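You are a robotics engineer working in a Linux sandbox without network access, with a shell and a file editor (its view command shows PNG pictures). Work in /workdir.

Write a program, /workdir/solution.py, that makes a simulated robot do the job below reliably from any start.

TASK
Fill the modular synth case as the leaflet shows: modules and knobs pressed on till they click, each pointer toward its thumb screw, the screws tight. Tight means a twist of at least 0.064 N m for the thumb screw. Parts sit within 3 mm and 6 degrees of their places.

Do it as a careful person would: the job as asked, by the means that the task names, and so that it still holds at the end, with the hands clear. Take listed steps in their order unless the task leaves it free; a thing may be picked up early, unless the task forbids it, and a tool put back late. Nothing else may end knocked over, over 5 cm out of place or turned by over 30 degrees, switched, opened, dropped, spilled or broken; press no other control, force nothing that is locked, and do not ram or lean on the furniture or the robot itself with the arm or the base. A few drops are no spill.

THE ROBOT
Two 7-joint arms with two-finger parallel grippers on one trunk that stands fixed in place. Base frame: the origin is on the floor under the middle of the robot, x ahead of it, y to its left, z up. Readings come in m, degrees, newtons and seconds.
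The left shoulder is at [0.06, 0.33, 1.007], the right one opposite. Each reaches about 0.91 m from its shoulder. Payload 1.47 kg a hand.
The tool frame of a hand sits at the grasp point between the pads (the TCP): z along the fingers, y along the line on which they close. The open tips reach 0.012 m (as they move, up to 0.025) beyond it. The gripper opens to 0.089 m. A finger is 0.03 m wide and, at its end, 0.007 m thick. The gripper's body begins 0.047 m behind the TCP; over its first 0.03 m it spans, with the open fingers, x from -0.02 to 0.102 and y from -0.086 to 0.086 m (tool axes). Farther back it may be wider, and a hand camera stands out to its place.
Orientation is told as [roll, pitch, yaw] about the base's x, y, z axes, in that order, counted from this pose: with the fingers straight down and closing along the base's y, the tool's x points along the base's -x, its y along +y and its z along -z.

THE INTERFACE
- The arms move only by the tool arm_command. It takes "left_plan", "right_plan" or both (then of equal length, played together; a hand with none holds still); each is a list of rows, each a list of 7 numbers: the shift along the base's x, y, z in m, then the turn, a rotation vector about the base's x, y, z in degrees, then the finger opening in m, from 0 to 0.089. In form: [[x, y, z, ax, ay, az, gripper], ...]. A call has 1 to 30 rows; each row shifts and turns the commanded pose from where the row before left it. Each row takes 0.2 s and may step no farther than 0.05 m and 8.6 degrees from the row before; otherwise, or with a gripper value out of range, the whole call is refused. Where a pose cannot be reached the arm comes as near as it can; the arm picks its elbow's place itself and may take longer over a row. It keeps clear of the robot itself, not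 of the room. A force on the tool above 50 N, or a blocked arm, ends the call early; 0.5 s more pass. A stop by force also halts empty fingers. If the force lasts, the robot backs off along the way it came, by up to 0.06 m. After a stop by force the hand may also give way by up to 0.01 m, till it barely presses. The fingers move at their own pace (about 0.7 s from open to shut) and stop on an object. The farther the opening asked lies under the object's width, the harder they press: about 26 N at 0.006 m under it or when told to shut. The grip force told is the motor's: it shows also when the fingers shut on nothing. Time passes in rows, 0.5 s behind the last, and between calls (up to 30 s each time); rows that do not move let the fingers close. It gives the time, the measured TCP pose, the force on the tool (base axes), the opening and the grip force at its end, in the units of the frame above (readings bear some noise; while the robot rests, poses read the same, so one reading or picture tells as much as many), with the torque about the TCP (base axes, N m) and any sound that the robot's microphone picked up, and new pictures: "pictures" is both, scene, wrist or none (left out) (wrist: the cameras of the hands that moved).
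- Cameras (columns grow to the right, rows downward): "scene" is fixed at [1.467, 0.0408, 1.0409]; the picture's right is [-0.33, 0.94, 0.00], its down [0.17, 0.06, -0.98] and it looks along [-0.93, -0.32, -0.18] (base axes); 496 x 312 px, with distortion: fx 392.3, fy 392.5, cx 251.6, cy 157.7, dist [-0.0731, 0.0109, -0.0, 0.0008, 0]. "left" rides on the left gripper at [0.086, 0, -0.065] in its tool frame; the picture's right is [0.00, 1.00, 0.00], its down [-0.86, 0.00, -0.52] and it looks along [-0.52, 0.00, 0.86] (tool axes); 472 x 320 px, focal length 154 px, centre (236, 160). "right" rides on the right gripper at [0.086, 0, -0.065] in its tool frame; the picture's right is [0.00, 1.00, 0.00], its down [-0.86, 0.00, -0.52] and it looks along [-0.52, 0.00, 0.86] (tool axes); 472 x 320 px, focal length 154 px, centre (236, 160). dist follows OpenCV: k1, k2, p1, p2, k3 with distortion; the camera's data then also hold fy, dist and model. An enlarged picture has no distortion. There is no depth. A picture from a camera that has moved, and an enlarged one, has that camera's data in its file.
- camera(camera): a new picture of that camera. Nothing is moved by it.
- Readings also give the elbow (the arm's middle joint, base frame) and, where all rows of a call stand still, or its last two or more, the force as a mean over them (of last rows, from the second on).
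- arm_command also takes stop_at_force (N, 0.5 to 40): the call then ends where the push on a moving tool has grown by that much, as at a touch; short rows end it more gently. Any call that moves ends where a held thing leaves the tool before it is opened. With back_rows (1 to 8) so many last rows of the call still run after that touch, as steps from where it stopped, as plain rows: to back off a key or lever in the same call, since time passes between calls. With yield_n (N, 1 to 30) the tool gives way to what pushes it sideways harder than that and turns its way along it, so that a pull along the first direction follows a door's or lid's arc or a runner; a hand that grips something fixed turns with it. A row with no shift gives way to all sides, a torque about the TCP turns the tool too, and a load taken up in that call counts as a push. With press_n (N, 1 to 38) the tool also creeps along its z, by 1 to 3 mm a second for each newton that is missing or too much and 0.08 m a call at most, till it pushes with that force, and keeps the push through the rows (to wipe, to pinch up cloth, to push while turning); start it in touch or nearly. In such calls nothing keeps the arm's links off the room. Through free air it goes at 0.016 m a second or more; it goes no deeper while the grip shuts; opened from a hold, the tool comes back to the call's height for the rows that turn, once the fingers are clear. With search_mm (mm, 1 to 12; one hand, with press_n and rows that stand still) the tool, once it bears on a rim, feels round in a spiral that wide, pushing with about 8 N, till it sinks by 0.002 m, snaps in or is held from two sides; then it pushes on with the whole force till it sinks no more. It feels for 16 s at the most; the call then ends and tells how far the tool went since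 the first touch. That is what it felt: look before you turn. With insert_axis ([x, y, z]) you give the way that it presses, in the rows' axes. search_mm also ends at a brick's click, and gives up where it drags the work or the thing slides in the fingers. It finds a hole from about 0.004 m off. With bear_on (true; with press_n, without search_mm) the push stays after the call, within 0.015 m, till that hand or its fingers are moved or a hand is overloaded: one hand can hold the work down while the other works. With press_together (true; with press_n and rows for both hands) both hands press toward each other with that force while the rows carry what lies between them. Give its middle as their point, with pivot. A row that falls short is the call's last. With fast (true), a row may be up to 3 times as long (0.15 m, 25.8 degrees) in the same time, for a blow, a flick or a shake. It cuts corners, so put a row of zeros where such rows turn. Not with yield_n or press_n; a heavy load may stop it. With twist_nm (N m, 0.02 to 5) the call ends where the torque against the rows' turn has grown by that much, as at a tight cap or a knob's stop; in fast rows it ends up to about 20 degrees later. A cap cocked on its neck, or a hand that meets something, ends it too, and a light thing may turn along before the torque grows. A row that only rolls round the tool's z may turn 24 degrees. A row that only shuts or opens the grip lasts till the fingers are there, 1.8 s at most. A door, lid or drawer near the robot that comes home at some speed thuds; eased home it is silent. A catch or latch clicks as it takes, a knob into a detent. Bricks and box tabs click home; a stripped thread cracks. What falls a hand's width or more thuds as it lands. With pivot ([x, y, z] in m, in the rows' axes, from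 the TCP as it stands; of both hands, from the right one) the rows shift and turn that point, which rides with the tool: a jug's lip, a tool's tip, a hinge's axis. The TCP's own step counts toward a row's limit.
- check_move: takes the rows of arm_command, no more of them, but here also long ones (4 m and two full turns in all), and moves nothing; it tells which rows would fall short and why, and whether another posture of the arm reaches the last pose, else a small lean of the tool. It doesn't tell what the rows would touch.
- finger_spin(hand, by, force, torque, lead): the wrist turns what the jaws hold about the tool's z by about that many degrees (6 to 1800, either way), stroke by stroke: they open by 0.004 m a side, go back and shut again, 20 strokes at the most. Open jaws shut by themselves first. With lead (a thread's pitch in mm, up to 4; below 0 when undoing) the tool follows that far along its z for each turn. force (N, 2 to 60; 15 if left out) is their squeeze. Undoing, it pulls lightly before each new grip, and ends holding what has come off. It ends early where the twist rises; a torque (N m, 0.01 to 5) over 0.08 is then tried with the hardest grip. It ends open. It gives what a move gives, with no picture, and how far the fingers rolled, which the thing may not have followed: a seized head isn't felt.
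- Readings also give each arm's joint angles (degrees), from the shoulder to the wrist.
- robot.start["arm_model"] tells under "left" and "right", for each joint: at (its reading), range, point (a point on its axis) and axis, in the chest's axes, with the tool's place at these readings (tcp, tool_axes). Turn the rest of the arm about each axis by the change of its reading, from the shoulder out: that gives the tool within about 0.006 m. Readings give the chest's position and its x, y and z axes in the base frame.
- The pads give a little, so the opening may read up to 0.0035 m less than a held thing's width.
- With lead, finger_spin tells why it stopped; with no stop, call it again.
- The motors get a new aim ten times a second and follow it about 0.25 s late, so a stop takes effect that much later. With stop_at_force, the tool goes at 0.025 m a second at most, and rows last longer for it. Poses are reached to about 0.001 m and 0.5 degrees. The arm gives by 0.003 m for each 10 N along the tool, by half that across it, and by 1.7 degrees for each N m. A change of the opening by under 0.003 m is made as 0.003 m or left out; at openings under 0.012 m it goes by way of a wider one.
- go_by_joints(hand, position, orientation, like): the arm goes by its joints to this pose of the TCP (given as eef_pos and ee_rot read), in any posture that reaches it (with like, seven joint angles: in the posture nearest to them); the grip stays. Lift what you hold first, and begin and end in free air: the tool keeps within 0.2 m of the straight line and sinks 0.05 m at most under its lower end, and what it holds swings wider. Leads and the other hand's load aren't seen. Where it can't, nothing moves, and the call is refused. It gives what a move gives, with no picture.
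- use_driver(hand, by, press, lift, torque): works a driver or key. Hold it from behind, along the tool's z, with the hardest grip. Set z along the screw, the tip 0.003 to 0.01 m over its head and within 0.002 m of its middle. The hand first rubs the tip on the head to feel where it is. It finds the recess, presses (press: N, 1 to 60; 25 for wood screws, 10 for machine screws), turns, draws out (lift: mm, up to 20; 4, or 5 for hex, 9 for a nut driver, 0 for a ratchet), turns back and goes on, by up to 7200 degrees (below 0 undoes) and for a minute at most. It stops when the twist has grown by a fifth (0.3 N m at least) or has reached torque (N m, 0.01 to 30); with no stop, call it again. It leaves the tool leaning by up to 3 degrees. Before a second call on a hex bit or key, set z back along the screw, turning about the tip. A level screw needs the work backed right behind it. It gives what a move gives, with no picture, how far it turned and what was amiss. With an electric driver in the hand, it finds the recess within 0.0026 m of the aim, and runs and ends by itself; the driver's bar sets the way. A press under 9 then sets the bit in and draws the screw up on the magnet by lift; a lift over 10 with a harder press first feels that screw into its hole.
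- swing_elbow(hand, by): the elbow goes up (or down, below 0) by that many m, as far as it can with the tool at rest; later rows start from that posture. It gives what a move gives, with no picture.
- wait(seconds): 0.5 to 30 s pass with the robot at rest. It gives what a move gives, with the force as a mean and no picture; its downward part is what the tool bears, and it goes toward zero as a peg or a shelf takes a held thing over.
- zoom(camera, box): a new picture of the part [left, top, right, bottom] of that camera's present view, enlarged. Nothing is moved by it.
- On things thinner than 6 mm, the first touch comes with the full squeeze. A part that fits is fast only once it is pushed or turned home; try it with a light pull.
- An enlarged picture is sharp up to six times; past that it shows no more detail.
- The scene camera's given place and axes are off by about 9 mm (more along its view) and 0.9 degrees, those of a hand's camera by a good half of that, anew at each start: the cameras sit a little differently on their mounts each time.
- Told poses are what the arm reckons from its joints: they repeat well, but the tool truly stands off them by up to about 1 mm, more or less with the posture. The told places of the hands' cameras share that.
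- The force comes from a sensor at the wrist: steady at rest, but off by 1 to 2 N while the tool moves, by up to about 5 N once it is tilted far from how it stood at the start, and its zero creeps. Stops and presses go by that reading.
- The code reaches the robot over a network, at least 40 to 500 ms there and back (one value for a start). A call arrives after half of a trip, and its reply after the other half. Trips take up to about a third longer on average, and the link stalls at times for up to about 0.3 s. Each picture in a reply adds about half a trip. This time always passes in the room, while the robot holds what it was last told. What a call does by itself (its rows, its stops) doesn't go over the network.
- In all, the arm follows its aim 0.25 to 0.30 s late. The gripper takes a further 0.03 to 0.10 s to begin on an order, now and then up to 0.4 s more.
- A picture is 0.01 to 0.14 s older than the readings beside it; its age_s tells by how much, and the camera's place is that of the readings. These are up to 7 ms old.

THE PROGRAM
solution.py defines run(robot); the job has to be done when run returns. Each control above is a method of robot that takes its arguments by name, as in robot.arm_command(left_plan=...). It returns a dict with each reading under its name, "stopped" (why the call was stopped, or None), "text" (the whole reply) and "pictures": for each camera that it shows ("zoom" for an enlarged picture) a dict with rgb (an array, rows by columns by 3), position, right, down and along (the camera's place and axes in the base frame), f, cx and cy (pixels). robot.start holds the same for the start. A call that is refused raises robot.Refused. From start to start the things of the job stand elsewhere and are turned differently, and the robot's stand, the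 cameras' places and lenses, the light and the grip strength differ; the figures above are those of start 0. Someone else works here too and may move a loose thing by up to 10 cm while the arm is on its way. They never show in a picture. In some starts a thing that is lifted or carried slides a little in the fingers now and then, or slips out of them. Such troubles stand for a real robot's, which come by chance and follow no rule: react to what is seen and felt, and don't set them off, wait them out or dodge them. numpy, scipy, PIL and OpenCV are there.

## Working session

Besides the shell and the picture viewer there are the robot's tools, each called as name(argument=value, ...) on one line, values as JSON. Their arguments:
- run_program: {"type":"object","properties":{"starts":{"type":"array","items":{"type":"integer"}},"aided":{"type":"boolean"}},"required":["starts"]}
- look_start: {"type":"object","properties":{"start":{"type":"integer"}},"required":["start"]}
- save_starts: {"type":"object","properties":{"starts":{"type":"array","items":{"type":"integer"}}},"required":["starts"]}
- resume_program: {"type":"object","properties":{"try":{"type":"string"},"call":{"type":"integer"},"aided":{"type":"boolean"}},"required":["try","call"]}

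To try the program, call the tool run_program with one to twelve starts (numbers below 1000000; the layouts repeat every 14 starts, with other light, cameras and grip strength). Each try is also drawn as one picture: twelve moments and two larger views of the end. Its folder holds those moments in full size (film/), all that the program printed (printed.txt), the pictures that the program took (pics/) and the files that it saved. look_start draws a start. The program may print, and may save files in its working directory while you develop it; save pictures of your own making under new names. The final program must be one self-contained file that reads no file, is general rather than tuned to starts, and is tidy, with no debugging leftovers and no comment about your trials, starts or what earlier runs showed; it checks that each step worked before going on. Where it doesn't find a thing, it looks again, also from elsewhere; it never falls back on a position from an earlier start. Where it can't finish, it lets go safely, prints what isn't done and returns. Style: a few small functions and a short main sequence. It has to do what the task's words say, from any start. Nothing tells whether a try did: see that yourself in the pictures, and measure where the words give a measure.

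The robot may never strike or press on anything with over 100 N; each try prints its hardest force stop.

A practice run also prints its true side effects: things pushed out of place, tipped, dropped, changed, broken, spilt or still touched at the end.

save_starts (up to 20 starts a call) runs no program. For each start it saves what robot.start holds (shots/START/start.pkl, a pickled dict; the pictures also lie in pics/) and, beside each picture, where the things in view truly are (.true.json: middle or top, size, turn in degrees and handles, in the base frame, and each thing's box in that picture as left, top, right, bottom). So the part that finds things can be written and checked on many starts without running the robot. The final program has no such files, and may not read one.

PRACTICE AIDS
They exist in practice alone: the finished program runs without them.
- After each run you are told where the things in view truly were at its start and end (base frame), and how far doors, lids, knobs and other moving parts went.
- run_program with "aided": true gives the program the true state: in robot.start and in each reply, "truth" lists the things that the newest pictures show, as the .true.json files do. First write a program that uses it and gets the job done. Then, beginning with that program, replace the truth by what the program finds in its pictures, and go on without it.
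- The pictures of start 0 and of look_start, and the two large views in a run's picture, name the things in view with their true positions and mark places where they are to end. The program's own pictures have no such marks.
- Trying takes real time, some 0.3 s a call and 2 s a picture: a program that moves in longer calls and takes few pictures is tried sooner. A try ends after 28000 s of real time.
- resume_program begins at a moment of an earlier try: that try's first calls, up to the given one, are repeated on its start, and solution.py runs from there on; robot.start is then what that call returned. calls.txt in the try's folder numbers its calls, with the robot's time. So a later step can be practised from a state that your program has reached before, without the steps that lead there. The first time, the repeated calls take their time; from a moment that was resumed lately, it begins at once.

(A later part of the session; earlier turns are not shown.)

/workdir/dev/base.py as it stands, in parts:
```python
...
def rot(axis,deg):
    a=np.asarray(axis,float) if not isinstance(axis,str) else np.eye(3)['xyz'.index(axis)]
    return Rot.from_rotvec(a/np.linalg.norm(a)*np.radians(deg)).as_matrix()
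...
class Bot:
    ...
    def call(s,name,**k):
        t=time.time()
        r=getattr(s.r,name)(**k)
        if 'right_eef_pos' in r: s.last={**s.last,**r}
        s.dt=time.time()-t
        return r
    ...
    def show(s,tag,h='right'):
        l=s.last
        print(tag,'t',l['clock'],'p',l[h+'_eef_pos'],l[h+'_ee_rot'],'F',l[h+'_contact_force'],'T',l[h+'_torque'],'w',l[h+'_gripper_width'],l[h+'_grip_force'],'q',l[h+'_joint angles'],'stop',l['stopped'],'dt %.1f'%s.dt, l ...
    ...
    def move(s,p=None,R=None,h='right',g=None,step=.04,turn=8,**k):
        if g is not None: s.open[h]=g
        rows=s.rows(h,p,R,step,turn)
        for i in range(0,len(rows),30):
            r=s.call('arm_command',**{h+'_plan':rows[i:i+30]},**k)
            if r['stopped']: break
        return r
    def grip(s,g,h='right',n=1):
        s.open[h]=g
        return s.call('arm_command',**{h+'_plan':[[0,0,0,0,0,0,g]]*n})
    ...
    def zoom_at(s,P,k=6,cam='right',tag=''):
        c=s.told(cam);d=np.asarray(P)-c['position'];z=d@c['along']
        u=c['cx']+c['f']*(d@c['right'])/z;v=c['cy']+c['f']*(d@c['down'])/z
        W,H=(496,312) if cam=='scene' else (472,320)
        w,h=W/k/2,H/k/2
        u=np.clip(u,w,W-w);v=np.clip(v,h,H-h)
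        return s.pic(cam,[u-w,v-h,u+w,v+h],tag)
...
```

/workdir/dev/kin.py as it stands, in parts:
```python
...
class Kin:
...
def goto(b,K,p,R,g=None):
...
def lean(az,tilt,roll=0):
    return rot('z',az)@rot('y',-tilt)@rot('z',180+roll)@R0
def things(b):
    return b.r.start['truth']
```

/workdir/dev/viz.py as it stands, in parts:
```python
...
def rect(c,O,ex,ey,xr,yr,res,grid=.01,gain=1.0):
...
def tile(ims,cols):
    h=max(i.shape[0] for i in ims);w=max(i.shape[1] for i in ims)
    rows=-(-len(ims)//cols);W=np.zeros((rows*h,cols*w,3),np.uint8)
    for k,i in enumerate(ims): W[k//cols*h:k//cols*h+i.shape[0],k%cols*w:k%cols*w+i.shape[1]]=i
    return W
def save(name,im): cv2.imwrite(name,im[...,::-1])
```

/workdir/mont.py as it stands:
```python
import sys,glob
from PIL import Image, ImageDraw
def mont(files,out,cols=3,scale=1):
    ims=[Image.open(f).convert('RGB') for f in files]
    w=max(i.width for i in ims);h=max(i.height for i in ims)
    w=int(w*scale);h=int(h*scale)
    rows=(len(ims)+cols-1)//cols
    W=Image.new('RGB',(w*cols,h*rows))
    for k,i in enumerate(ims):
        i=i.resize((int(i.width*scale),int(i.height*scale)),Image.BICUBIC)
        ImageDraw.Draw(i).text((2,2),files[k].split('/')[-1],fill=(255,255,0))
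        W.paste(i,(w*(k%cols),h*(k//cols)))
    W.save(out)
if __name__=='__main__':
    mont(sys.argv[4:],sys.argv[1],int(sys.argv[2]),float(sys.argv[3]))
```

View /workdir/pics/m.png

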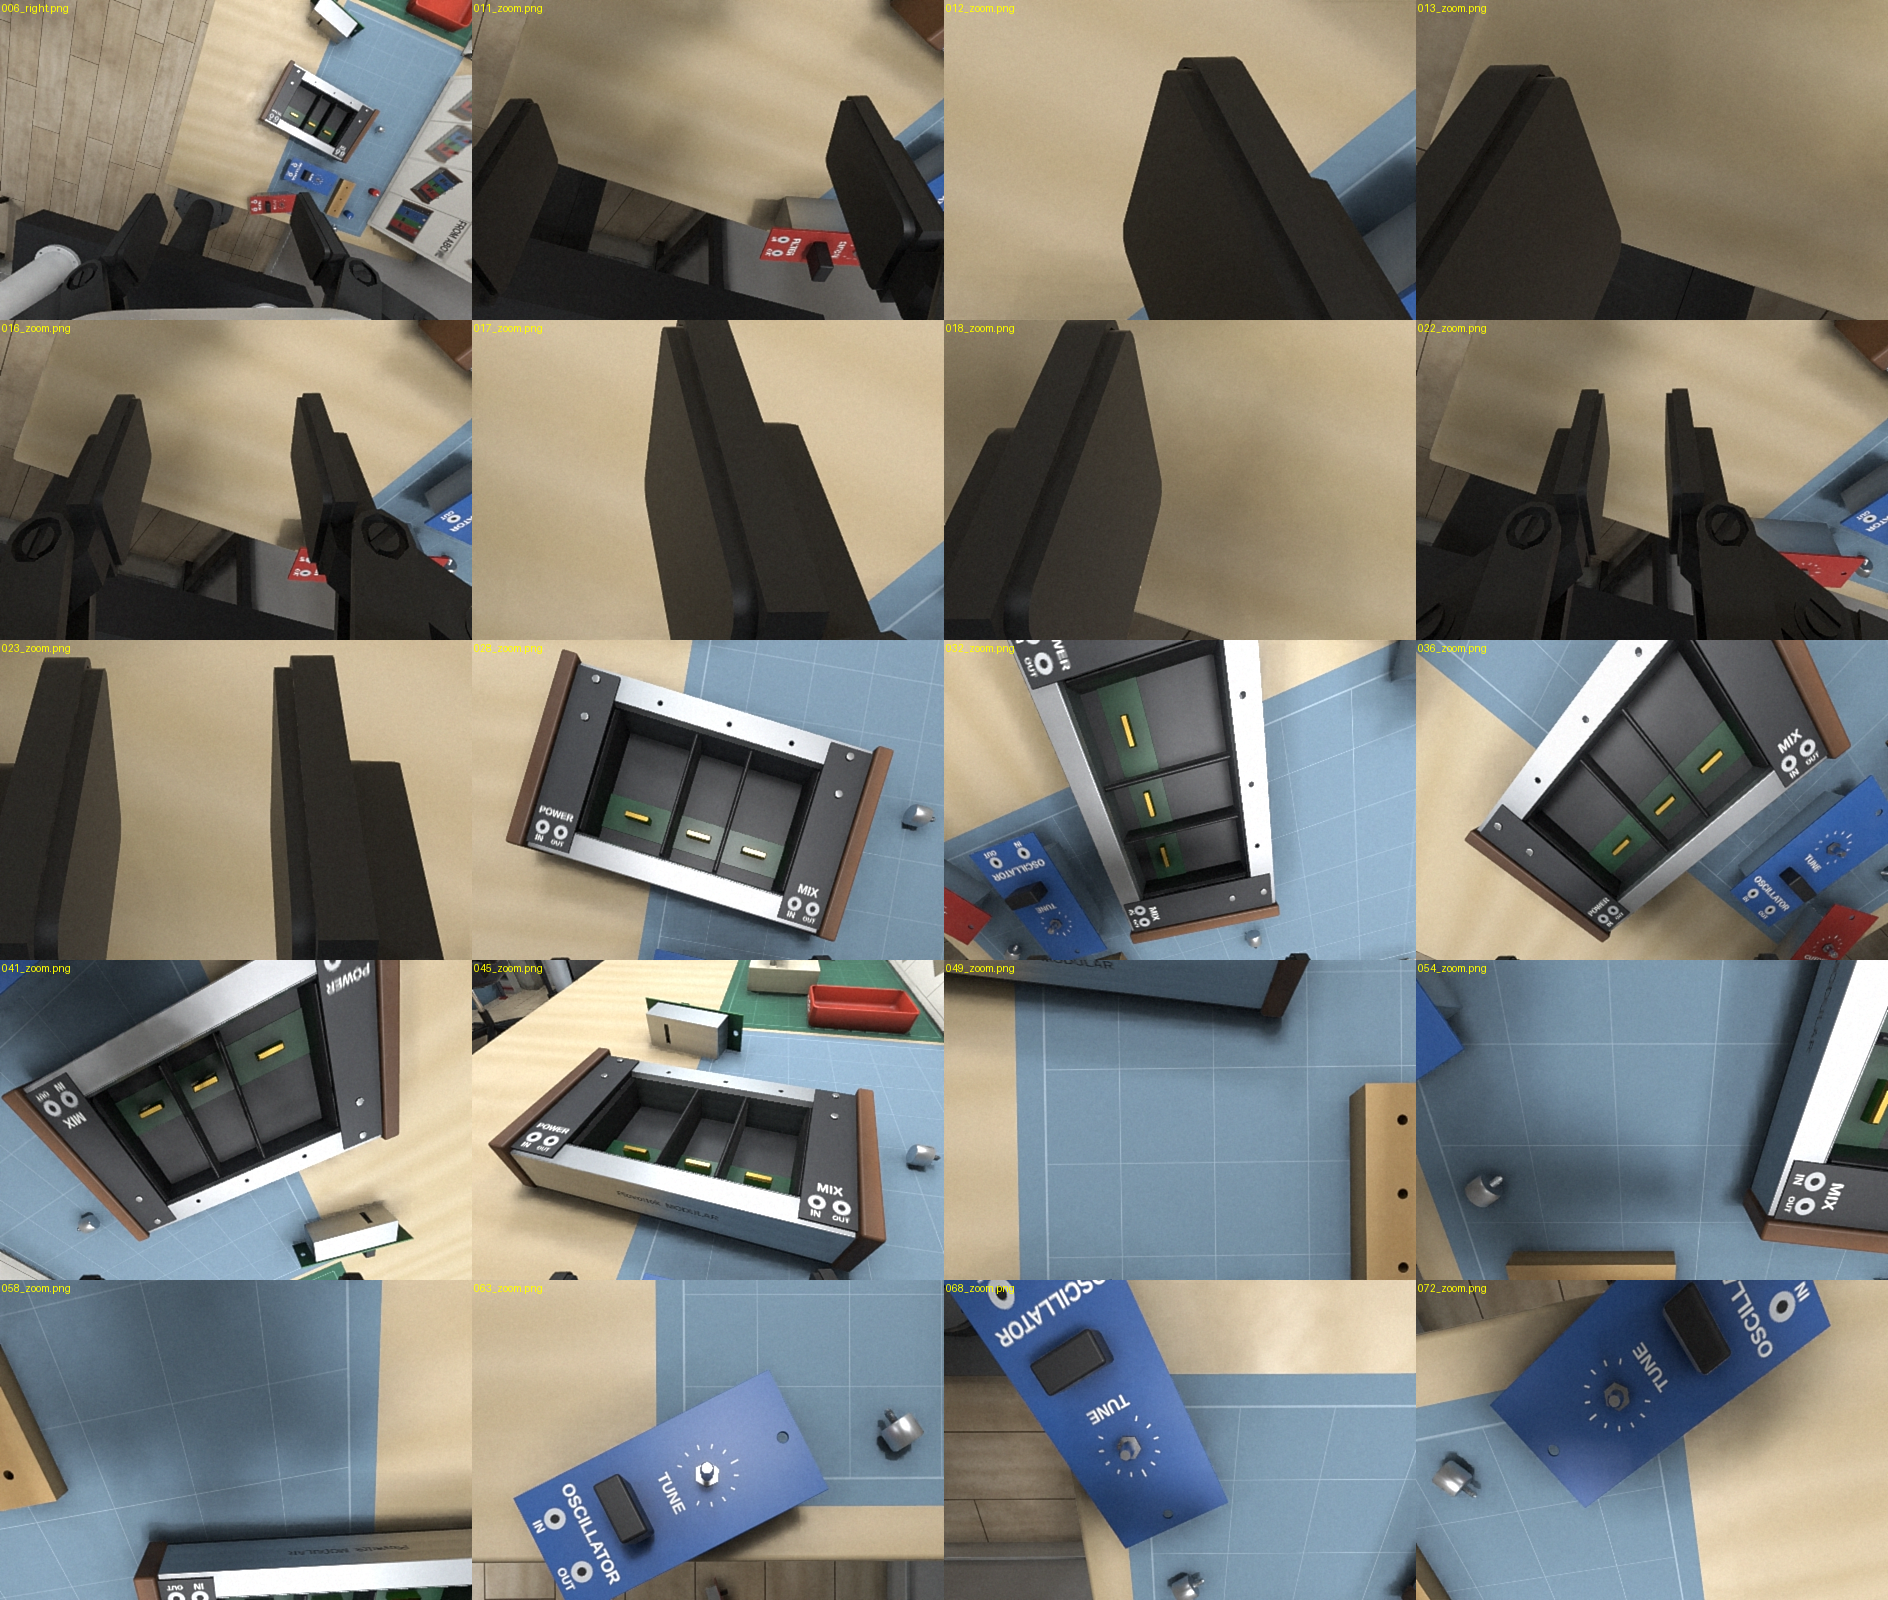

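```bash
cd /workdir; cat > /tmp/a.py <<'E'
import pickle,numpy as np
from scipy.spatial.transform import Rotation as Rot
R0=np.diag([-1.,1,-1])
for s in range(0,14,3):
    d=pickle.load(open(f'shots/{s}/start.pkl','rb'))
    for h in ('right',):
        R=Rot.from_euler('xyz',d[h+'_ee_rot'],degrees=True).as_matrix()@R0;c=d['pictures'][h]
        print(s,(R.T@(c['position']-d[h+'_eef_pos'])).round(4),(R.T@c['along']).round(4),(R.T@c['right']).round(4),c['f'],c['cx'],c['cy'])
E
python3 /tmp/a.py
cat > dev/fit.py <<'E'
import numpy as np, cv2, pickle
from scipy.spatial.transform import Rotation as Rot
from scipy.ndimage import gaussian_filter1d
R0=np.diag([-1.,1,-1])
def pose(p=(0,0,0),R=np.eye(3)):
    T=np.eye(4);T[:3,:3]=R;T[:3,3]=p;return T
def twist(x): return pose(x[:3],Rot.from_rotvec(x[3:6]).as_matrix())
def tf(T,P): return np.asarray(P)@T[:3,:3].T+T[:3,3]
inv=np.linalg.inv
def campose(l): return pose(l['position'],Rot.from_matrix(np.c_[l['right'],l['down'],l['along']]).as_matrix())
def toolpose(l,h='right'):
    s=l['state'];return pose(s[h+'_eef_pos'],Rot.from_euler('xyz',s[h+'_ee_rot'],degrees=True).as_matrix()@R0)
MOUNT=pose([.086,0,-.065],Rot.from_matrix(np.c_[[0,1,0],[-.8556,0,-.5176],[-.5176,0,.8556]]).as_matrix())
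def pix(l,Pc): return Pc[...,:2]/Pc[...,2:]*l['f']+[l['cx']-.5,l['cy']-.5]
def seg(a,b,step=.002):
    a,b=np.array(a,float),np.array(b,float);L=np.linalg.norm(b-a);n=max(1,round(L/step))
    t=(np.arange(n)+.5)/n
    return np.c_[a+t[:,None]*(b-a),np.tile((b-a)/L,(n,1))]
def search(l,Pc,Tc,reach,polar=False):
    uv=pix(l,Pc);t=pix(l,Pc+1e-4*Tc)-uv;t/=np.linalg.norm(t,axis=1)[:,None]+1e-12
    n=np.c_[-t[:,1],t[:,0]]
    step=max(.5,reach/12);s=np.arange(-12-4,12+5)*step
    G=(uv[:,None,None]+s[None,:,None,None]*n[:,None,None]+np.arange(-2,3)[None,None,:,None]*max(1,step)*t[:,None,None]).astype(np.float32)
    if 'im' not in l: l['im']=l['rgb'].astype(np.float32)
    pr=cv2.remap(l['im'],G[...,0].reshape(len(uv),-1),G[...,1].reshape(len(uv),-1),cv2.INTER_LINEAR,borderMode=cv2.BORDER_REPLICATE).reshape(len(uv),len(s),5,3).mean(2)
    g=gaussian_filter1d(pr,max(1,.8/step),axis=1,order=1)
    m=np.maximum(g.mean(2),0)*1.7 if polar else np.linalg.norm(g,axis=2)
    peak=(m>=np.roll(m,1,1))&(m>=np.roll(m,-1,1))&(abs(s)<=reach)
    k=np.argmax(np.sqrt(m)*peak*np.exp(-.5*(s/reach*1.5)**2),1).clip(1,len(s)-2);i=np.arange(len(uv))
    a,b,c=m[i,k-1],m[i,k],m[i,k+1]
    d=s[k]+step*np.clip(.5*(a-c)/np.minimum(a-2*b+c,-1e-6),-.5,.5)
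    H,W=l['rgb'].shape[:2]
    ok=peak[i,k]&(uv[:,0]>3)&(uv[:,0]<W-4)&(uv[:,1]>3)&(uv[:,1]<H-4)&(Pc[:,2]>.01)
    return n,(uv*n).sum(1)+d,ok*np.clip(b/4,0,1)
def solve(L,model,x,sig,reaches,polar=False,quiet=False):
    """model(x,i)-> edges (N,6) in the frame of camera i, keep mask"""
    x=np.array(x,float);x0=x.copy();sig=np.array(sig,float)
    for reach in reaches:
        M=[]
        for i,l in enumerate(L):
            E,keep=model(x,i);sc=l['f']/np.median(E[:,2])
            n,d,w=search(l,E[:,:3],E[:,3:],max(2,reach*sc),polar);M.append((n,d,w*keep,max(2,reach*sc)))
        res=lambda x:np.concatenate([(pix(l,model(x,i)[0][:,:3])*M[i][0]).sum(1)-M[i][1] for i,l in enumerate(L)])
        w0=np.concatenate([m[2] for m in M]);c=np.concatenate([np.full(len(m[2]),m[3]) for m in M])
        r=res(x);J=np.stack([(res(x+1e-6*e)-r)/1e-6 for e in np.eye(len(x))],1)
        dx=0*x
        for it in range(6):
            rr=r+J@dx;w=w0/(1+(rr/(c*(.6 if it<2 else .25)))**2)**2/(c/2)**2
            dx=np.linalg.solve(J.T@(J*w[:,None])+np.diag(sig**-2),-J.T@(w*r)-(x-x0)/sig**2)
        x=x+dx
    rr=r+J@dx
    if not quiet: print('inl',((abs(rr)<1)*(w0>.3)).sum(),'of',(w0>0).sum(),'med',np.median(abs(rr[w0>.3])).round(3))
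    return x
def draw(l,E,keep=None,k=2):
    im=cv2.resize(l['rgb'],None,fx=k,fy=k,interpolation=cv2.INTER_CUBIC)
    uv=(pix(l,E[:,:3])+.5)*k-.5
    for j,(u,v) in enumerate(uv):
        if (keep is None or keep[j]) and abs(u)<5000 and abs(v)<5000: cv2.circle(im,(int(u*8),int(v*8)),6,(255,0,255),-1,cv2.LINE_AA,3)
    return im
def etf(T,E): return np.c_[tf(T,E[:,:3]),E[:,3:]@T[:3,:3].T]
def tip(w): return -.0297+np.sqrt(.055**2-(w/2-.009)**2)
def fingers(w,g):
    pw,pt,mw,mt,rw,rt,dw=g   # pad half width, pad end below tip, plate half width, plate outer, rib half width, rib outer
    y=w/2+dw;z=tip(w);out=[]
    for s in(1,-1):
        e=[((-pw,y,z-.03),(-pw,y,z-.005)),((-.012,y,z-pt),(.012,y,z-pt)),((mw,y+mt,z-.005),(mw,y+mt,z-.018))]
        for a,b in e:
            a=np.array(a)*[1,s,1];b=np.array(b)*[1,s,1]
            out.append(seg(a,b,.001) if s>0 else seg(b,a,.001))
    return np.vstack(out)
E
cat > /tmp/a.py <<'E'
import sys;sys.path.insert(0,'/workdir/dev')
from fit import *
from viz import tile,save
L=pickle.load(open('runs/005_start5/log.pkl','rb'))
F=[l for l in L if l['tag'].startswith('fing')]
print([l['state']['right_gripper_width'] for l in F])
g0=[.015,.001,.016,.006,.0085,.012,0]
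def model(x,i):
    E=fingers(F[i]['state']['right_gripper_width'],x[6:]);return etf(inv(MOUNT@twist(x)),E),np.ones(len(E),bool)
for sg in (1,-1):
    m=lambda x,i:(model(x,i)[0]*[1,1,1,sg,sg,sg],model(x,i)[1])
    x=solve(F,m,[0]*6+g0,[.005]*3+[.01]*3+[1e-7]*7,[.012,.008,.004,.002,.001],True)
    print(sg,x.round(4))
    x=solve(F,m,x,[.005]*3+[.01]*3+[.001,1e-7,1e-7,.001,1e-7,1e-7,.001],[.001,.0005,.0003,.0003],True)
    print(sg,(x*1000).round(2))
    if sg==1: save('pics/m1.png',tile([draw(l,*model(x,i),1) for i,l in enumerate(F)],4))
    else: save('pics/m2.png',tile([draw(l,*model(x,i),1) for i,l in enumerate(F)],4))
E
python3 /tmp/a.py
```

```text
0 [ 0.0859  0.0004 -0.0656] [-0.5176  0.0019  0.8557] [ 2.1e-03  1.0e+00 -9.0e-04] 153.7 236.0 160.0
3 [ 0.0863 -0.0007 -0.0654] [-5.174e-01 -6.000e-04  8.558e-01] [-1.4e-03  1.0e+00 -1.0e-04] 153.7 236.0 160.0
6 [ 0.0855  0.0004 -0.0657] [-0.5168  0.0012  0.8561] [ 2.0e-04  1.0e+00 -1.3e-03] 153.7 236.0 160.0
9 [ 0.0866  0.0007 -0.0653] [-0.5157  0.0012  0.8568] [-4.0e-04  1.0e+00 -1.7e-03] 153.7 236.0 160.0
12 [ 0.0868  0.0001 -0.0655] [-5.169e-01  2.000e-04  8.561e-01] [ 2.e-04  1.e+00 -1.e-04] 153.7 236.0 160.0
[0.0888, 0.0888, 0.0888, 0.0502, 0.0502, 0.0502, 0.0201, 0.0201]
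inl 66 of 578 med 2.134
1 [-0.0029 -0.0006  0.0097  0.0009 -0.0025  0.0007  0.015   0.001   0.016
  0.006   0.0085  0.012   0.    ]
inl 61 of 483 med 0.502
1 [-3.19 -1.14  9.86 -1.99 -0.24 -1.47 15.09  1.   16.    6.15  8.5  12.
 -0.06]
inl 419 of 662 med 0.521
-1 [ 0.0048  0.0011  0.0047 -0.0039  0.006   0.0044  0.015   0.001   0.016
  0.006   0.0085  0.012  -0.    ]
inl 601 of 638 med 0.183
-1 [ 5.24  0.86  3.97  4.2   3.37  8.02 14.61  1.   16.    6.91  8.5  12.
 -0.09]
```

```bash
cd /workdir; cat > /tmp/b.py <<'E'
import sys;sys.path.insert(0,'/workdir/dev')
from fit import *
np.set_printoptions(suppress=True,linewidth=150)
L=pickle.load(open('runs/005_start5/log.pkl','rb'))
for l in L:
    T=toolpose(l);D=inv(T@MOUNT)@campose(l);M=inv(T)@campose(l)
    print(l['tag'][:8].ljust(8),(M[:3,3]*1e3-[86,0,-65]).round(1),(T[:3,:3]@(M[:3,3]*1e3-[86,0,-65])).round(1),np.degrees(Rot.from_matrix(D[:3,:3]).as_rotvec()).round(2),l['state']['right_joint angles'])
E
python3 /tmp/b.py; head -12 runs/005_start5/printed.txt
```

```text
         [ 0.4  0.6 -0.5] [ 0.4 -0.5  0.6] [ 0.01 -0.06  0.14] [-22.3, 2.9, 54.3, 107.8, -8.1, 51.2, 15.7]
fing 0.0 [ 0.2  0.1 -0.6] [ 0.2 -0.   0.6] [ 0.04 -0.1   0.06] [5.4, 47.8, 41.0, 77.6, -32.1, 65.9, 19.6]
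fing 0.0 [ 0.2  0.1 -0.6] [ 0.2 -0.   0.6] [ 0.04 -0.1   0.06] [5.4, 47.8, 41.0, 77.6, -32.1, 65.9, 19.6]
fing 0.0 [ 0.2  0.1 -0.6] [ 0.2 -0.   0.6] [ 0.04 -0.1   0.06] [5.4, 47.8, 41.0, 77.6, -32.1, 65.9, 19.6]
fing 0.0 [ 0.2  0.1 -0.7] [ 0.2 -0.   0.7] [ 0.04 -0.1   0.06] [5.4, 47.8, 41.0, 77.6, -32.1, 65.9, 19.6]
fing 0.0 [ 0.2  0.1 -0.7] [ 0.2 -0.   0.7] [ 0.04 -0.1   0.06] [5.4, 47.8, 41.0, 77.6, -32.1, 65.9, 19.6]
fing 0.0 [ 0.2  0.1 -0.7] [ 0.2 -0.   0.7] [ 0.04 -0.1   0.06] [5.4, 47.8, 41.0, 77.6, -32.1, 65.9, 19.6]
fing 0.0 [ 0.2  0.1 -0.7] [ 0.2 -0.   0.7] [ 0.04 -0.1   0.06] [5.4, 47.8, 41.0, 77.6, -32.1, 65.9, 19.6]
fing 0.0 [ 0.2  0.1 -0.7] [ 0.2 -0.   0.7] [ 0.04 -0.1   0.06] [5.4, 47.8, 41.0, 77.6, -32.1, 65.9, 19.6]
case     [ 0.5  0.6 -0.4] [ 0.3 -0.5  0.6] [ 0.03 -0.07  0.08] [-25.5, 14.4, 30.7, 134.2, -46.6, 4.1, 37.9]
case     [-0.4  0.1 -0.4] [-0.1 -0.4  0.4] [ 0.04 -0.14  0.02] [-24.9, 43.3, 46.7, 78.8, -32.0, 71.0, -45.5]
case     [ 0.7  0.9 -0.7] [-0.2 -1.1  0.8] [-0.05 -0.1   0.1 ] [-4.8, 37.8, 27.7, 78.7, -18.1, 68.0, 74.5]
case     [-0.1 -0.7 -0.6] [-0.3 -0.7  0.5] [0.05 0.02 0.06] [-30.3, 50.3, 59.0, 78.8, -47.0, 65.3, -118.3]
case     [ 0.9  0.6 -0.3] [ 0.2 -0.6  0.9] [ 0.   -0.02  0.08] [9.7, 46.9, 1.7, 144.4, 1.1, -76.6, -1.3]
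oscillat [ 0.8  0.7 -0.7] [ 0.4 -0.7  1. ] [ 0.02 -0.07  0.06] [-10.5, 2.6, 10.8, 147.0, -110.6, 0.7, 111.0]
oscillat [-0.4 -0.2 -0.5] [-0.2 -0.4  0.6] [ 0.06 -0.08  0.07] [-24.4, 15.4, 28.2, 119.4, -9.9, 47.6, -80.5]
oscillat [ 0.2 -0.5 -0.7] [-0.3 -0.4  0.7] [0.07 0.01 0.08] [-27.8, 27.8, 39.1, 105.9, -21.0, 53.7, -149.3]
filter m [ 0.4  0.5 -0.4] [ 0.2 -0.5  0.6] [ 0.01 -0.05  0.02] [28.2, -15.0, -12.1, 165.7, -96.3, 11.2, 109.1]
filter m [-0.7  0.3 -0.8] [ 0.3 -0.7  0.8] [ 0.11 -0.05  0.07] [39.5, -2.9, -27.9, 139.8, -2.0, 42.6, -77.0]
filter m [ 0.4 -0.4 -0.6] [-0.5 -0.3  0.7] [ 0.07 -0.02  0.1 ] [36.5, 8.1, -21.4, 127.6, 3.8, 45.1, -157.4]
l t 2.4 p [0.3998, 0.3513, 1.1] [-0.2, -0.1, 0.0] F [-0.1, 0.2, 0.6] T [-0.02, -0.02, 0.01] w 0.0888 0.0 q [19.0, -27.9, -16.8, 120.2, -7.6, 86.6, -175.6] stop None dt 0.7 
goto t 9.5 p [0.5502, -0.0504, 1.0504] [0.1, 20.0, -160.0] F [0.1, 0.0, -0.4] T [0.0, -0.01, 0.0] w 0.0888 0.1 q [-22.3, 3.0, 54.3, 107.7, -8.2, 51.3, 15.6] stop None dt 1.5 
   want [ 0.55 -0.05  1.05] [   0.   20. -160.] [ 30.   2.   1. 108.  -5.  51.  13.]
goto t 13.8 p [0.6002, 0.0197, 0.8505] [-0.1, 0.3, -149.7] F [0.3, -0.3, 0.3] T [0.05, 0.04, 0.01] w 0.0888 0.2 q [5.5, 47.9, 41.0, 77.5, -32.1, 66.0, 19.6] stop None dt 0.9 
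   want [0.6  0.02 0.85] [   0.    0. -150.] [33. 41.  0. 78. -0. 61.  3.]
g t 15.9 p [0.5999, 0.0196, 0.8501] [-0.1, 0.3, -149.7] F [0.1, 0.0, 0.3] T [0.0, 0.02, 0.01] w 0.0888 0.0 q [5.4, 47.8, 41.0, 77.6, -32.1, 65.9, 19.6] stop None dt 0.4 
g t 19.2 p [0.5999, 0.0196, 0.8501] [-0.1, 0.3, -149.7] F [0.0, -0.1, 0.1] T [0.02, 0.0, 0.01] w 0.0502 0.1 q [5.4, 47.8, 41.0, 77.6, -32.1, 65.9, 19.6] stop None dt 0.3 
g t 22.4 p [0.5999, 0.0196, 0.8501] [-0.1, 0.3, -149.7] F [0.0, -0.2, 0.1] T [0.04, 0.0, 0.01] w 0.0201 0.0 q [5.4, 47.8, 41.0, 77.6, -32.1, 65.9, 19.6] stop None dt 0.3 
goto t 27.8 p [0.5929, -0.2277, 0.8567] [-0.4, 30.7, -170.0] F [-0.1, -0.2, 0.0] T [0.0, 0.0, 0.0] w 0.0888 0.0 q [-25.5, 14.4, 30.6, 134.3, -46.6, 4.0, 38.0] stop None dt 0.9 
   want [ 0.5939 -0.2281  0.8577] [  -0.   31. -170.] [ 12.  11.  -1. 138.  -3.  -0.   4.]
goto t 33.6 p [0.6858, -0.2568, 0.902] [0.3, 0.2, -110.3] F [0.8, -0.1, 0.0] T [0.01, 0.11, 0.01] w 0.0888 0.1 q [-24.9, 43.4, 46.7, 78.7, -32.0, 71.1, -45.7] stop None dt 1.3 
   want [ 0.6849 -0.256   0.902 ] [   0.    0. -110.] [  7.  34.   0.  80.  -0.  66. -63.]
```

View /workdir/pics/m2.png

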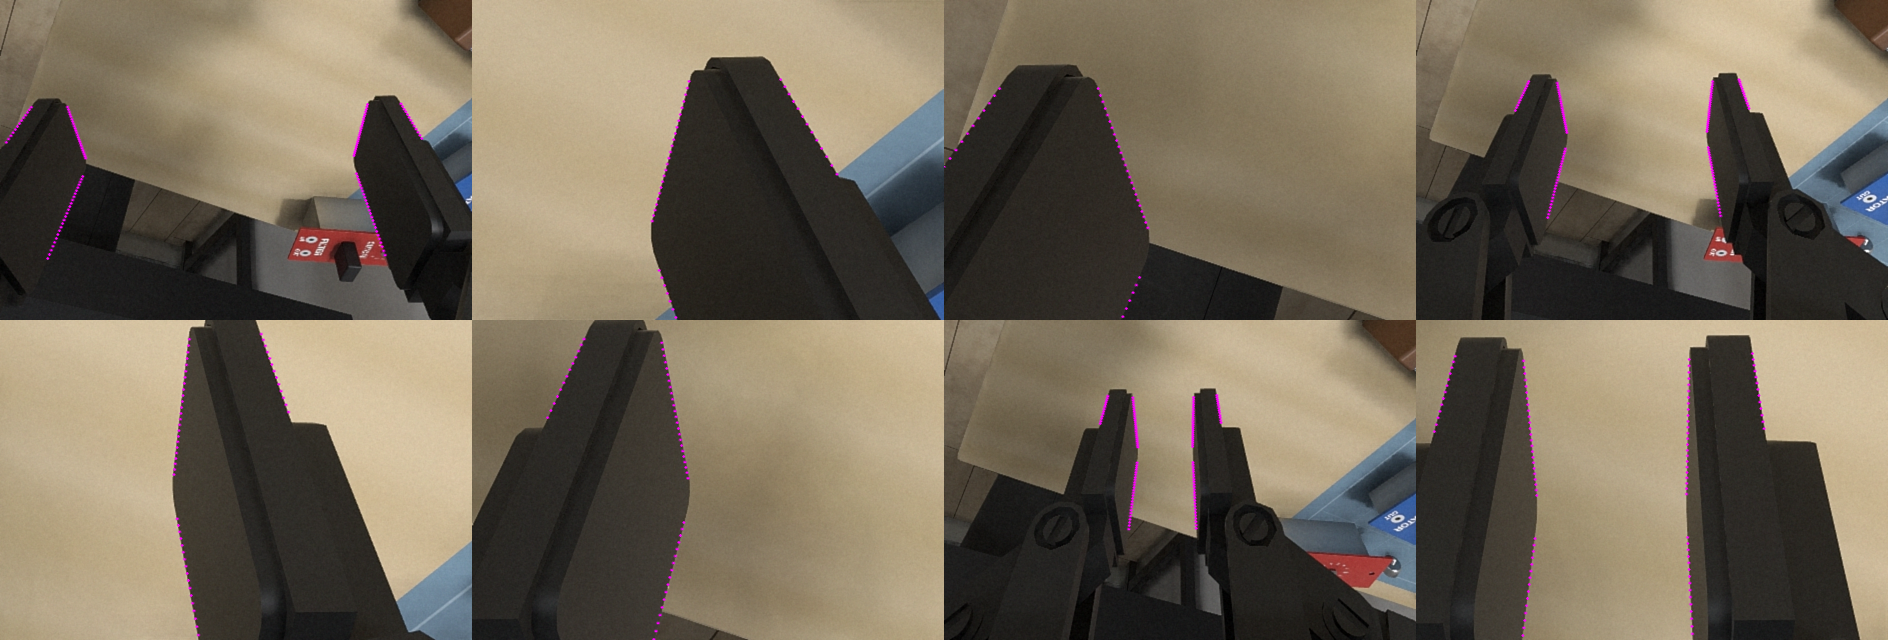

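```bash
cd /workdir; cat >> dev/fit.py <<'E'
def calib(F,quiet=True):
    g0=[.0146,.001,.016,.0069,.0085,.012,0]
    def model(x,i):
        E=fingers(F[i]['state']['right_gripper_width'],g0)*[1,1,1,-1,-1,-1];return etf(inv(MOUNT@twist(x)),E),np.ones(len(E),bool)
    return solve(F,model,[0]*6,[.005]*3+[.01]*3,[.012,.008,.004,.002,.001,.0005,.0003,.0003],True,quiet)
def fixed(l,x):
    C=campose(l)@twist(x)
    return dict(l,position=C[:3,3],right=C[:3,0],down=C[:3,1],along=C[:3,2])
def rz(d): return Rot.from_euler('z',d,degrees=True).as_matrix()
E
cat > /tmp/a.py <<'E'
import sys;sys.path.insert(0,'/workdir/dev')
from fit import *
from viz import tile,save,rect
L=pickle.load(open('runs/005_start5/log.pkl','rb'))
x=calib([l for l in L if l['tag'].startswith('fing')],False);print(x*1e3)
L=[fixed(l,x) for l in L]
R=rz(-97)
a=rect(L[9],[.702,-.209,.770],R[:,0],-R[:,1],(-.125,.125),(-.075,.075),.00018,.01)
R=rz(-153)
b=rect(L[17],[.432,-.188,.762],R[:,1],R[:,0],(-.075,.075),(-.04,.04),.00018,.01)
save('pics/m.png',np.vstack([a,np.pad(b,((0,0),(0,a.shape[1]-b.shape[1]),(0,0)))]))
E
python3 /tmp/a.py
```

```text
inl 559 of 641 med 0.228
[5.36600869 0.94730595 3.66411733 5.9799608  2.65086637 9.24274024]
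```

View /workdir/pics/m.png

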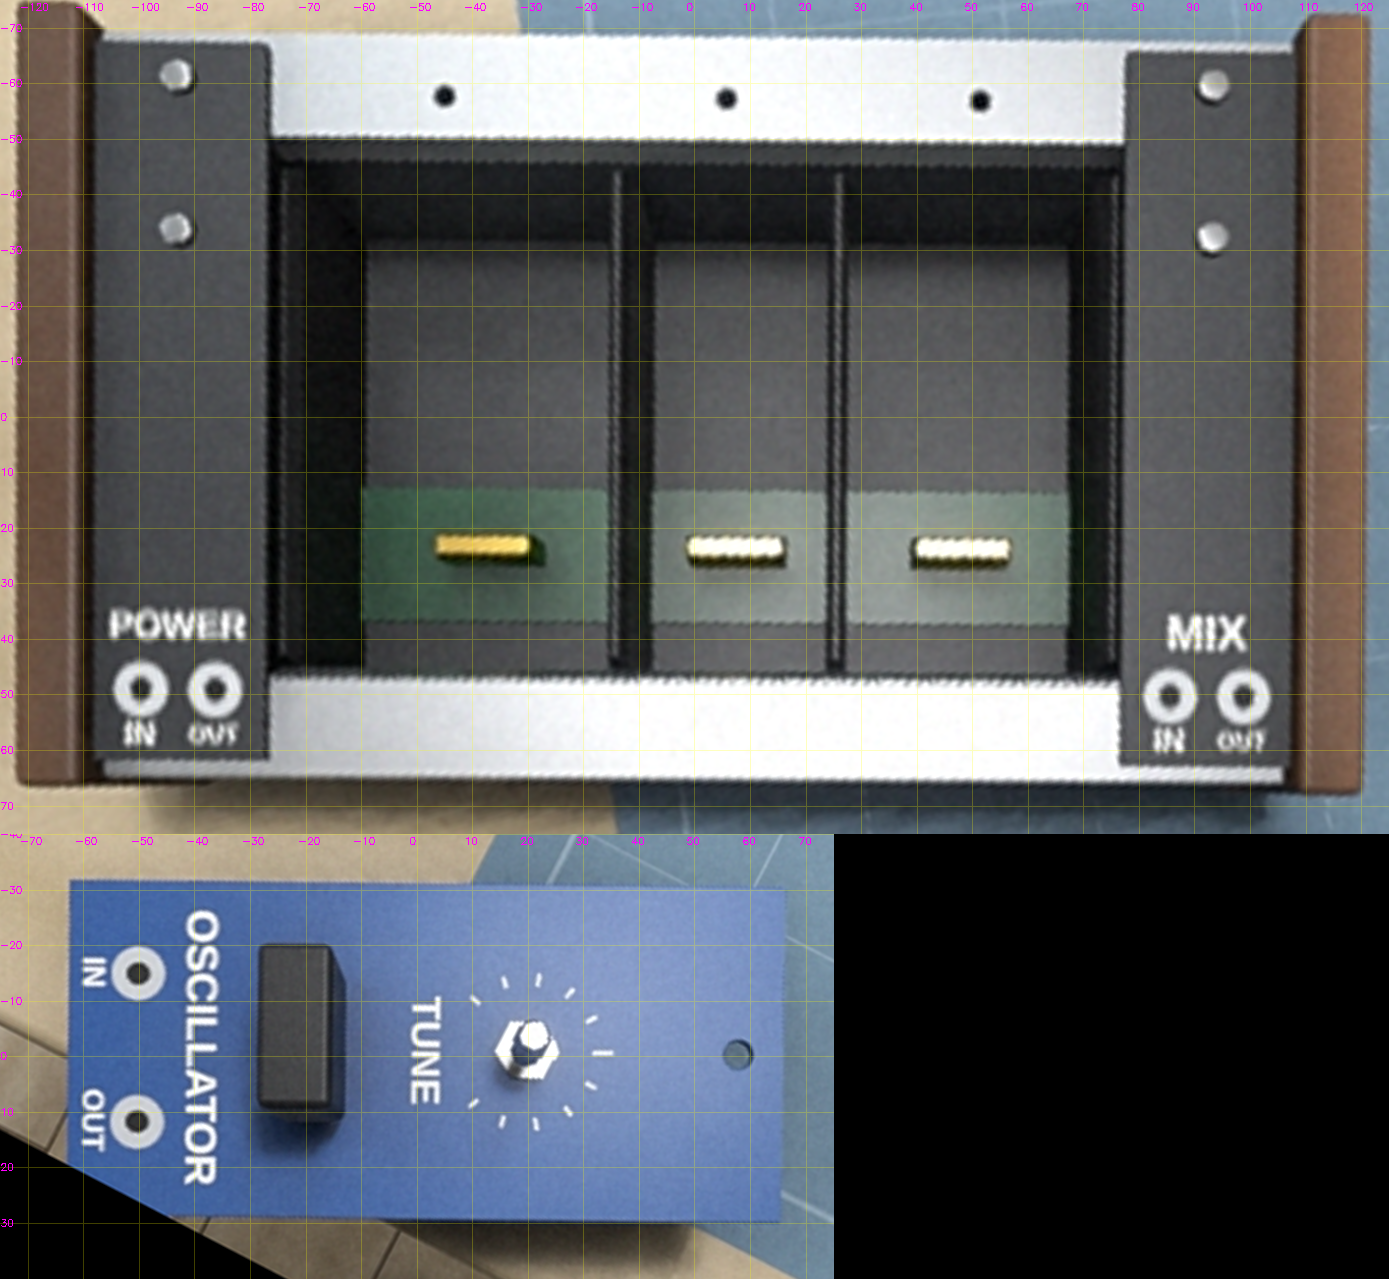

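```bash
cd /workdir; cat >> dev/fit.py <<'E'
def circ(c,r,n=12,u=(1,0,0),v=(0,1,0)):
    a=np.arange(n)[:,None]*2*np.pi/n;u=np.array(u);v=np.array(v)
    return np.c_[c+r*(np.cos(a)*u+np.sin(a)*v),-np.sin(a)*u+np.cos(a)*v]
def segn(a,b,n):
    a,b=np.array(a,float),np.array(b,float);L=np.linalg.norm(b-a)
    t=(np.arange(n)+.5)/n
    return np.c_[a+t[:,None]*(b-a),np.tile((b-a)/L,(n,1))]
E
cat > /tmp/a.py <<'E'
import sys;sys.path.insert(0,'/workdir/dev')
from fit import *
from viz import tile,save,rect
np.set_printoptions(suppress=True,linewidth=150)
L=pickle.load(open('runs/005_start5/log.pkl','rb'))
xc=calib([l for l in L if l['tag'].startswith('fing')],False)
C=L[9:14]
names='zr yi yo hy hr h0 h1 h2 zp xp yp jx jd jy jr'.split()
g0=np.array([38,48,66.25,56,2,-45.72,5.08,50.8,40,76.4,64.25,91.5,6.7,-51.5,4.7])/1e3
def case(g):
    zr,yi,yo,hy,hr,h0,h1,h2,zp,xp,yp,jx,jd,jy,jr=g;E=[]
    for s in(1,-1):
        E+=[segn((-.07,s*yi,zr),(.07,s*yi,zr),30),segn((-.07,s*yo,zr),(.07,s*yo,zr),30)]
        for t in(1,-1):
            E+=[segn((s*xp,t*.050,zp),(s*xp,t*.062,zp),5),circ((s*jx+t*jd,jy,zp),jr)]
    E+=[circ((h,hy,zr),hr) for h in(h0,h1,h2)]
    return np.vstack(E)
T0=pose([.702,-.209,.73],rz(-97))
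for mode in('cam','tool'):
  cams=[(campose(l) if mode=='cam' else toolpose(l)@MOUNT) for l in C]
  def model(x,i):
    E=etf(inv(cams[i]@twist(xc+x[6:12]))@T0@twist(x),case(x[12:]));return E,np.ones(len(E),bool)
  x=np.r_[np.zeros(12),g0]
  x=solve(C,model,x,[.003]*3+[1e-7,1e-7,.02]+[1e-7]*6+[1e-7]*15,[.004,.003,.002,.001,.001])
  print(mode,(x[:6]*1e3).round(2))
  x=solve(C,model,x,[.003]*3+[1e-7,1e-7,.02]+[.002]*3+[.01]*3+[1e-7]+[.001]*14,[.001,.001,.0007,.0007])
  print((x[:12]*1e3).round(2),dict(zip(names,(x[12:]*1e3).round(2).tolist())))
  x[6:12]=0
  for i in range(5):
    y=solve([C[i]],lambda y,_:model(np.r_[y,x[6:]],i),x[:6],[.003]*3+[.01]*3,[.002,.001,.001,.0007,.0007])
    print('  ',(y*1e3).round(2))
save('pics/m.png',tile([draw(l,*model(x,i),1) for i,l in enumerate(C)],3))
E
python3 /tmp/a.py
```

```text
inl 559 of 641 med 0.228
inl 684 of 1018 med 0.616
cam [ 0.18  1.11  2.72  0.    0.   -9.44]
inl 1049 of 1061 med 0.2
[ 1.    0.15  1.3   0.    0.   -2.31  0.09 -0.42  0.07 -8.24  2.35 -4.79] {'zr': 38.0, 'yi': 48.45, 'yo': 66.73, 'hy': 55.83, 'hr': 1.61, 'h0': -45.61, 'h1': 4.95, 'h2': 50.61, 'zp': 40.61, 'xp': 75.67, 'yp': 64.25, 'jx': 91.45, 'jd': 6.56, 'jy': -51.16, 'jr': 4.69}
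inl 224 of 224 med 0.137
   [ 0.29  1.63  1.87  6.39  4.05 -6.57]
inl 201 of 208 med 0.176
   [-0.61  0.48  1.51  4.55  7.62 -6.93]
inl 211 of 212 med 0.195
   [ 1.93  1.29  1.34  7.48 -1.89 -7.75]
inl 194 of 194 med 0.211
   [ 0.83 -1.28  0.94 -3.27  0.93 -7.17]
inl 219 of 224 med 0.108
   [ 0.36  0.75  2.51  5.55  5.12 -7.14]
inl 703 of 1028 med 0.581
tool [-0.09  1.16  1.66  0.    0.   -7.8 ]
inl 1032 of 1060 med 0.208
[ 0.45  0.4   0.31  0.    0.   -2.96 -0.08 -0.56 -0.22 -7.74  2.12 -2.73] {'zr': 38.0, 'yi': 48.62, 'yo': 66.93, 'hy': 55.95, 'hr': 1.61, 'h0': -45.84, 'h1': 4.86, 'h2': 50.65, 'zp': 40.65, 'xp': 75.78, 'yp': 64.25, 'jx': 91.72, 'jd': 6.62, 'jy': -51.35, 'jr': 4.69}
inl 224 of 224 med 0.159
   [-0.02  1.48  0.64  6.24  2.94 -5.39]
inl 201 of 208 med 0.19
   [-0.56  0.92  0.54  5.62  7.75 -5.74]
inl 212 of 212 med 0.197
   [ 0.99  1.32 -0.09  7.83 -1.24 -5.7 ]
inl 194 of 194 med 0.197
   [ 0.4  -0.72 -0.1  -2.36  1.19 -6.59]
inl 219 of 224 med 0.117
   [-0.29  0.91  1.27  5.59  3.28 -7.15]
```

```bash
cd /workdir; cat > dev/e3.py <<'E'
def view(b,K,P,R,dist,k,off=(.05,0),tag=''):
    p=np.array(P)-R@np.array([off[0],off[1],dist])
    if not goto(b,K,p,R): return
    b.call('wait',seconds=.5)
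    b.zoom_at(P,k,tag=tag)
def run(robot):
    b=Bot(robot);K=Kin(robot.start)
    T={t['name']:np.array(t['centre']) for t in things(b)}
    b.move([.35,.4,1.1],None,h='left')
    b.move(b.pose()[0]*[1,1,0]+[0,0,1.05])
    goto(b,K,[.55,-.1,.95],lean(20,20))
    for g in (.089,.02):
        b.grip(g);b.call('wait',seconds=.5);b.show('g')
        p,R=b.pose()
        if g<.03: b.zoom_at(p+R@[0,0,.012],5,tag=f'fing {g}')
        else:
            for sg in (1,-1): b.zoom_at(p+R@[0,sg*g/2,.003],5,tag=f'fing {g}')
    b.grip(.089)
    c=T['modular synth case']+[0,0,.02]
    for az,tilt,roll in((10,31,0),(10,20,60),(10,20,-60),(10,30,140),(10,50,0)):
        view(b,K,c,lean(az,tilt,roll),.16,2,tag='case')
    for az,tilt,roll in((0,31,0),(0,10,-60),(0,20,160)):
        view(b,K,T['noise module'],lean(az,tilt,roll),.12,2.8,tag='noise')
    for az,tilt,roll in((30,31,0),(30,0,90),(30,0,160),(30,0,-90)):
        view(b,K,T['filter module']+[0,0,.01],lean(az,tilt,roll),.09,2.2,off=(.03,0),tag='filter')
        b.zoom_at(T['filter module']+rot('z',-146)@[0,.018,.012],6,tag='shaft')
    for az,tilt,roll in((0,0,0),(0,0,90),(0,0,-90)):
        view(b,K,[.606,-.133,.738],lean(az,tilt,roll),.075,6,off=(.06,0),tag='screw')
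        b.zoom_at(T['red knob'],6,tag='knob')
        b.zoom_at(T['screw block'],3,tag='block')
    for d in ([.0002,0,0],[.0002,0,0],[.0005,0,0],[0,.0003,0],[0,0,.0003],[-.001,0,0],[0,0,0],[0,-.001,0],[.01,0,0],[-.01,0,0],[0,0,-.01],[0,0,.01]):
        p0=b.pose()[0]
        b.call('arm_command',right_plan=[[*d,0,0,0,.089]]);p1=b.pose()[0];b.call('wait',seconds=.5)
        print(d,((p1-p0)*1e3).round(1),((b.pose()[0]-p0)*1e3).round(1),b.last['right_ee_rot'])
    b.save()
E
cat dev/base.py dev/kin.py dev/e3.py > solution.py
```

```text
(no output)
```

run_program(starts=[2], aided=true)

```text
start 2: the program ran to its end; ended at 164 s after 96 calls; force stops 0; side effects: none; picture: runs/006_start2/film.png
truly, at the start (base frame, m): modular synth case middle [0.776, -0.121, 0.752], turned -180.0 degrees; oscillator module middle [0.617, 0.033, 0.756], turned -167.0 degrees; noise module middle [0.74, -0.263, 0.75], turned 90.0 degrees; filter module middle [0.502, 0.093, 0.756], turned -146.0 degrees; thumb screw middle [0.502, -0.28, 0.738], turned 21.0 degrees; thumb screw middle [0.606, -0.133, 0.738], turned -29.0 degrees; thumb screw middle [0.44, -0.231, 0.738], turned 97.0 degrees; blue knob middle [0.608, -0.268, 0.738], turned 128.0 degrees; red knob middle [0.57, -0.082, 0.738], turned 95.0 degrees; screw block middle [0.525, -0.222, 0.738], turned 180.0 degrees; modular synth leaflet middle [0.708, -0.43, 0.863], turned 179.0 degrees
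truly, at the end (base frame, m): modular synth case middle [0.776, -0.121, 0.752], turned -180.0 degrees; oscillator module middle [0.617, 0.033, 0.756], turned -167.0 degrees; noise module middle [0.74, -0.263, 0.75], turned 90.0 degrees; filter module middle [0.502, 0.093, 0.756], turned -146.0 degrees; thumb screw middle [0.502, -0.28, 0.738], turned 21.0 degrees; thumb screw middle [0.606, -0.133, 0.738], turned -29.0 degrees; thumb screw middle [0.44, -0.231, 0.738], turned 97.0 degrees; blue knob middle [0.608, -0.268, 0.738], turned 128.0 degrees; red knob middle [0.57, -0.082, 0.738], turned 95.0 degrees; screw block middle [0.525, -0.222, 0.738], turned 180.0 degrees; modular synth leaflet middle [0.708, -0.43, 0.863], turned 179.0 degrees
30.8, -149.9] F [0.2, 0.0, -0.1] T [-0.05, 0.0, 0.01] w 0.0888 0.0 q [85.8, 20.3, -36.4, 136.8, 9.3, -1.9, 14.7] stop None dt 0.7 
   want [0.4396 0.057  0.8277] [   0.   31. -150.] [ 57.  17. -16. 132. -54.   2.  66.]
goto t 91.5 p [0.517, 0.0672, 0.8568] [0.1, 0.1, -60.1] F [0.0, 0.2, -0.1] T [-0.04, 0.02, 0.0] w 0.0888 0.1 q [45.2, 32.3, -5.3, 91.2, 3.5, 56.6, -81.1] stop None dt 1.2 
   want [0.517 0.067 0.856] [  0.   0. -60.] [ 41.  32.   0.  91.  -0.  57. -79.]
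goto t 97.2 p [0.5319, 0.098, 0.857] [-0.1, 0.1, 10.0] F [-0.1, 0.0, 0.2] T [-0.01, 0.0, -0.01] w 0.0888 0.0 q [37.0, 39.0, 7.2, 80.3, -5.2, 61.2, -144.9] stop None dt 0.9 
   want [0.5315 0.0982 0.856 ] [ 0.  0. 10.] [  42.   39.    0.   81.   -0.   61. -148.]
goto t 109.7 p [0.4865, 0.1192, 0.8547] [0.0, -0.3, 120.2] F [0.0, 0.0, 0.1] T [-0.02, 0.01, 0.01] w 0.0888 0.0 q [74.1, 41.1, -37.3, 85.8, 27.1, 62.1, 90.6] stop None dt 1.0 
   want [0.487 0.119 0.856] [  0.   0. 120.] [ 46.  35.  -0.  87.   0.  58. 106.]
goto t 115.3 p [0.5455, -0.1334, 0.8125] [0.0, 0.2, 179.8] F [-0.2, 0.2, -0.3] T [-0.02, -0.02, 0.01] w 0.0888 0.1 q [51.8, 25.6, -31.6, 114.9, 18.8, 44.3, 9.2] stop None dt 0.9 
   want [ 0.546 -0.133  0.813] [  0.   0. 180.] [ 22.  22.  -0. 115.   0.  43.  22.]
goto t 122.1 p [0.6068, -0.1922, 0.8128] [-0.1, -0.1, -89.5] F [-0.1, 0.2, 0.0] T [-0.04, -0.01, 0.0] w 0.0888 0.1 q [29.3, 29.8, -17.1, 104.6, 11.3, 47.4, -83.8] stop None dt 1.0 
   want [ 0.606 -0.193  0.813] [  0.   0. -90.] [ 14.  28.   0. 105.  -0.  46. -76.]
goto t 133.4 p [0.6055, -0.0723, 0.813] [0.1, 0.1, 89.7] F [-0.1, 0.0, 0.0] T [0.0, 0.01, -0.01] w 0.0888 0.0 q [60.4, 45.7, -45.5, 91.6, 36.6, 58.7, 94.0] stop None dt 0.6 
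   want [ 0.606 -0.073  0.813] [ 0.  0. 90.] [ 25.  35.  -0.  94.   0.  51. 115.]
[0.0002, 0, 0] [ 0.   0.  -0.1] [ 0.   0.  -0.1] [0.1, 0.0, 89.8]
[0.0002, 0, 0] [0. 0. 0.] [0. 0. 0.] [0.1, 0.0, 89.8]
[0.0005, 0, 0] [1.4 0.1 0.1] [1.4 0.  0.2] [0.1, 0.0, 89.8]
[0, 0.0003, 0] [0. 0. 0.] [0. 0. 0.] [0.1, 0.0, 89.8]
[0, 0, 0.0003] [0. 0. 0.] [0. 0. 0.] [0.1, 0.0, 89.8]
[-0.001, 0, 0] [-1.2  0.1  0.1] [-1.2  0.1  0. ] [0.1, 0.0, 89.8]
[0, 0, 0] [0. 0. 0.] [0. 0. 0.] [0.1, 0.0, 89.8]
[0, -0.001, 0] [ 0.4 -0.7 -0.2] [ 0.4 -0.7 -0.2] [0.1, 0.0, 89.8]
[0.01, 0, 0] [ 9.7 -0.1  0.2] [ 9.7 -0.6  0. ] [0.1, 0.0, 89.8]
[-0.01, 0, 0] [-9.9  0.2 -0.2] [-9.9  0.5 -0.1] [0.1, 0.1, 89.8]
[0, 0, -0.01] [-0.6 -0.8 -9.2] [-0.7 -0.7 -9.2] [0.1, 0.0, 89.8]
[0, 0, 0.01] [0.3 0.5 9.3] [0.3 0.3 9.1] [0.1, 0.1, 89.8]
```

```bash
cd /workdir; R=$(ls -d runs/*|tail -1); python3 mont.py pics/m.png 4 1 $(ls $R/pics/*.png | tail -n +12)
```

```text
(no output)
```

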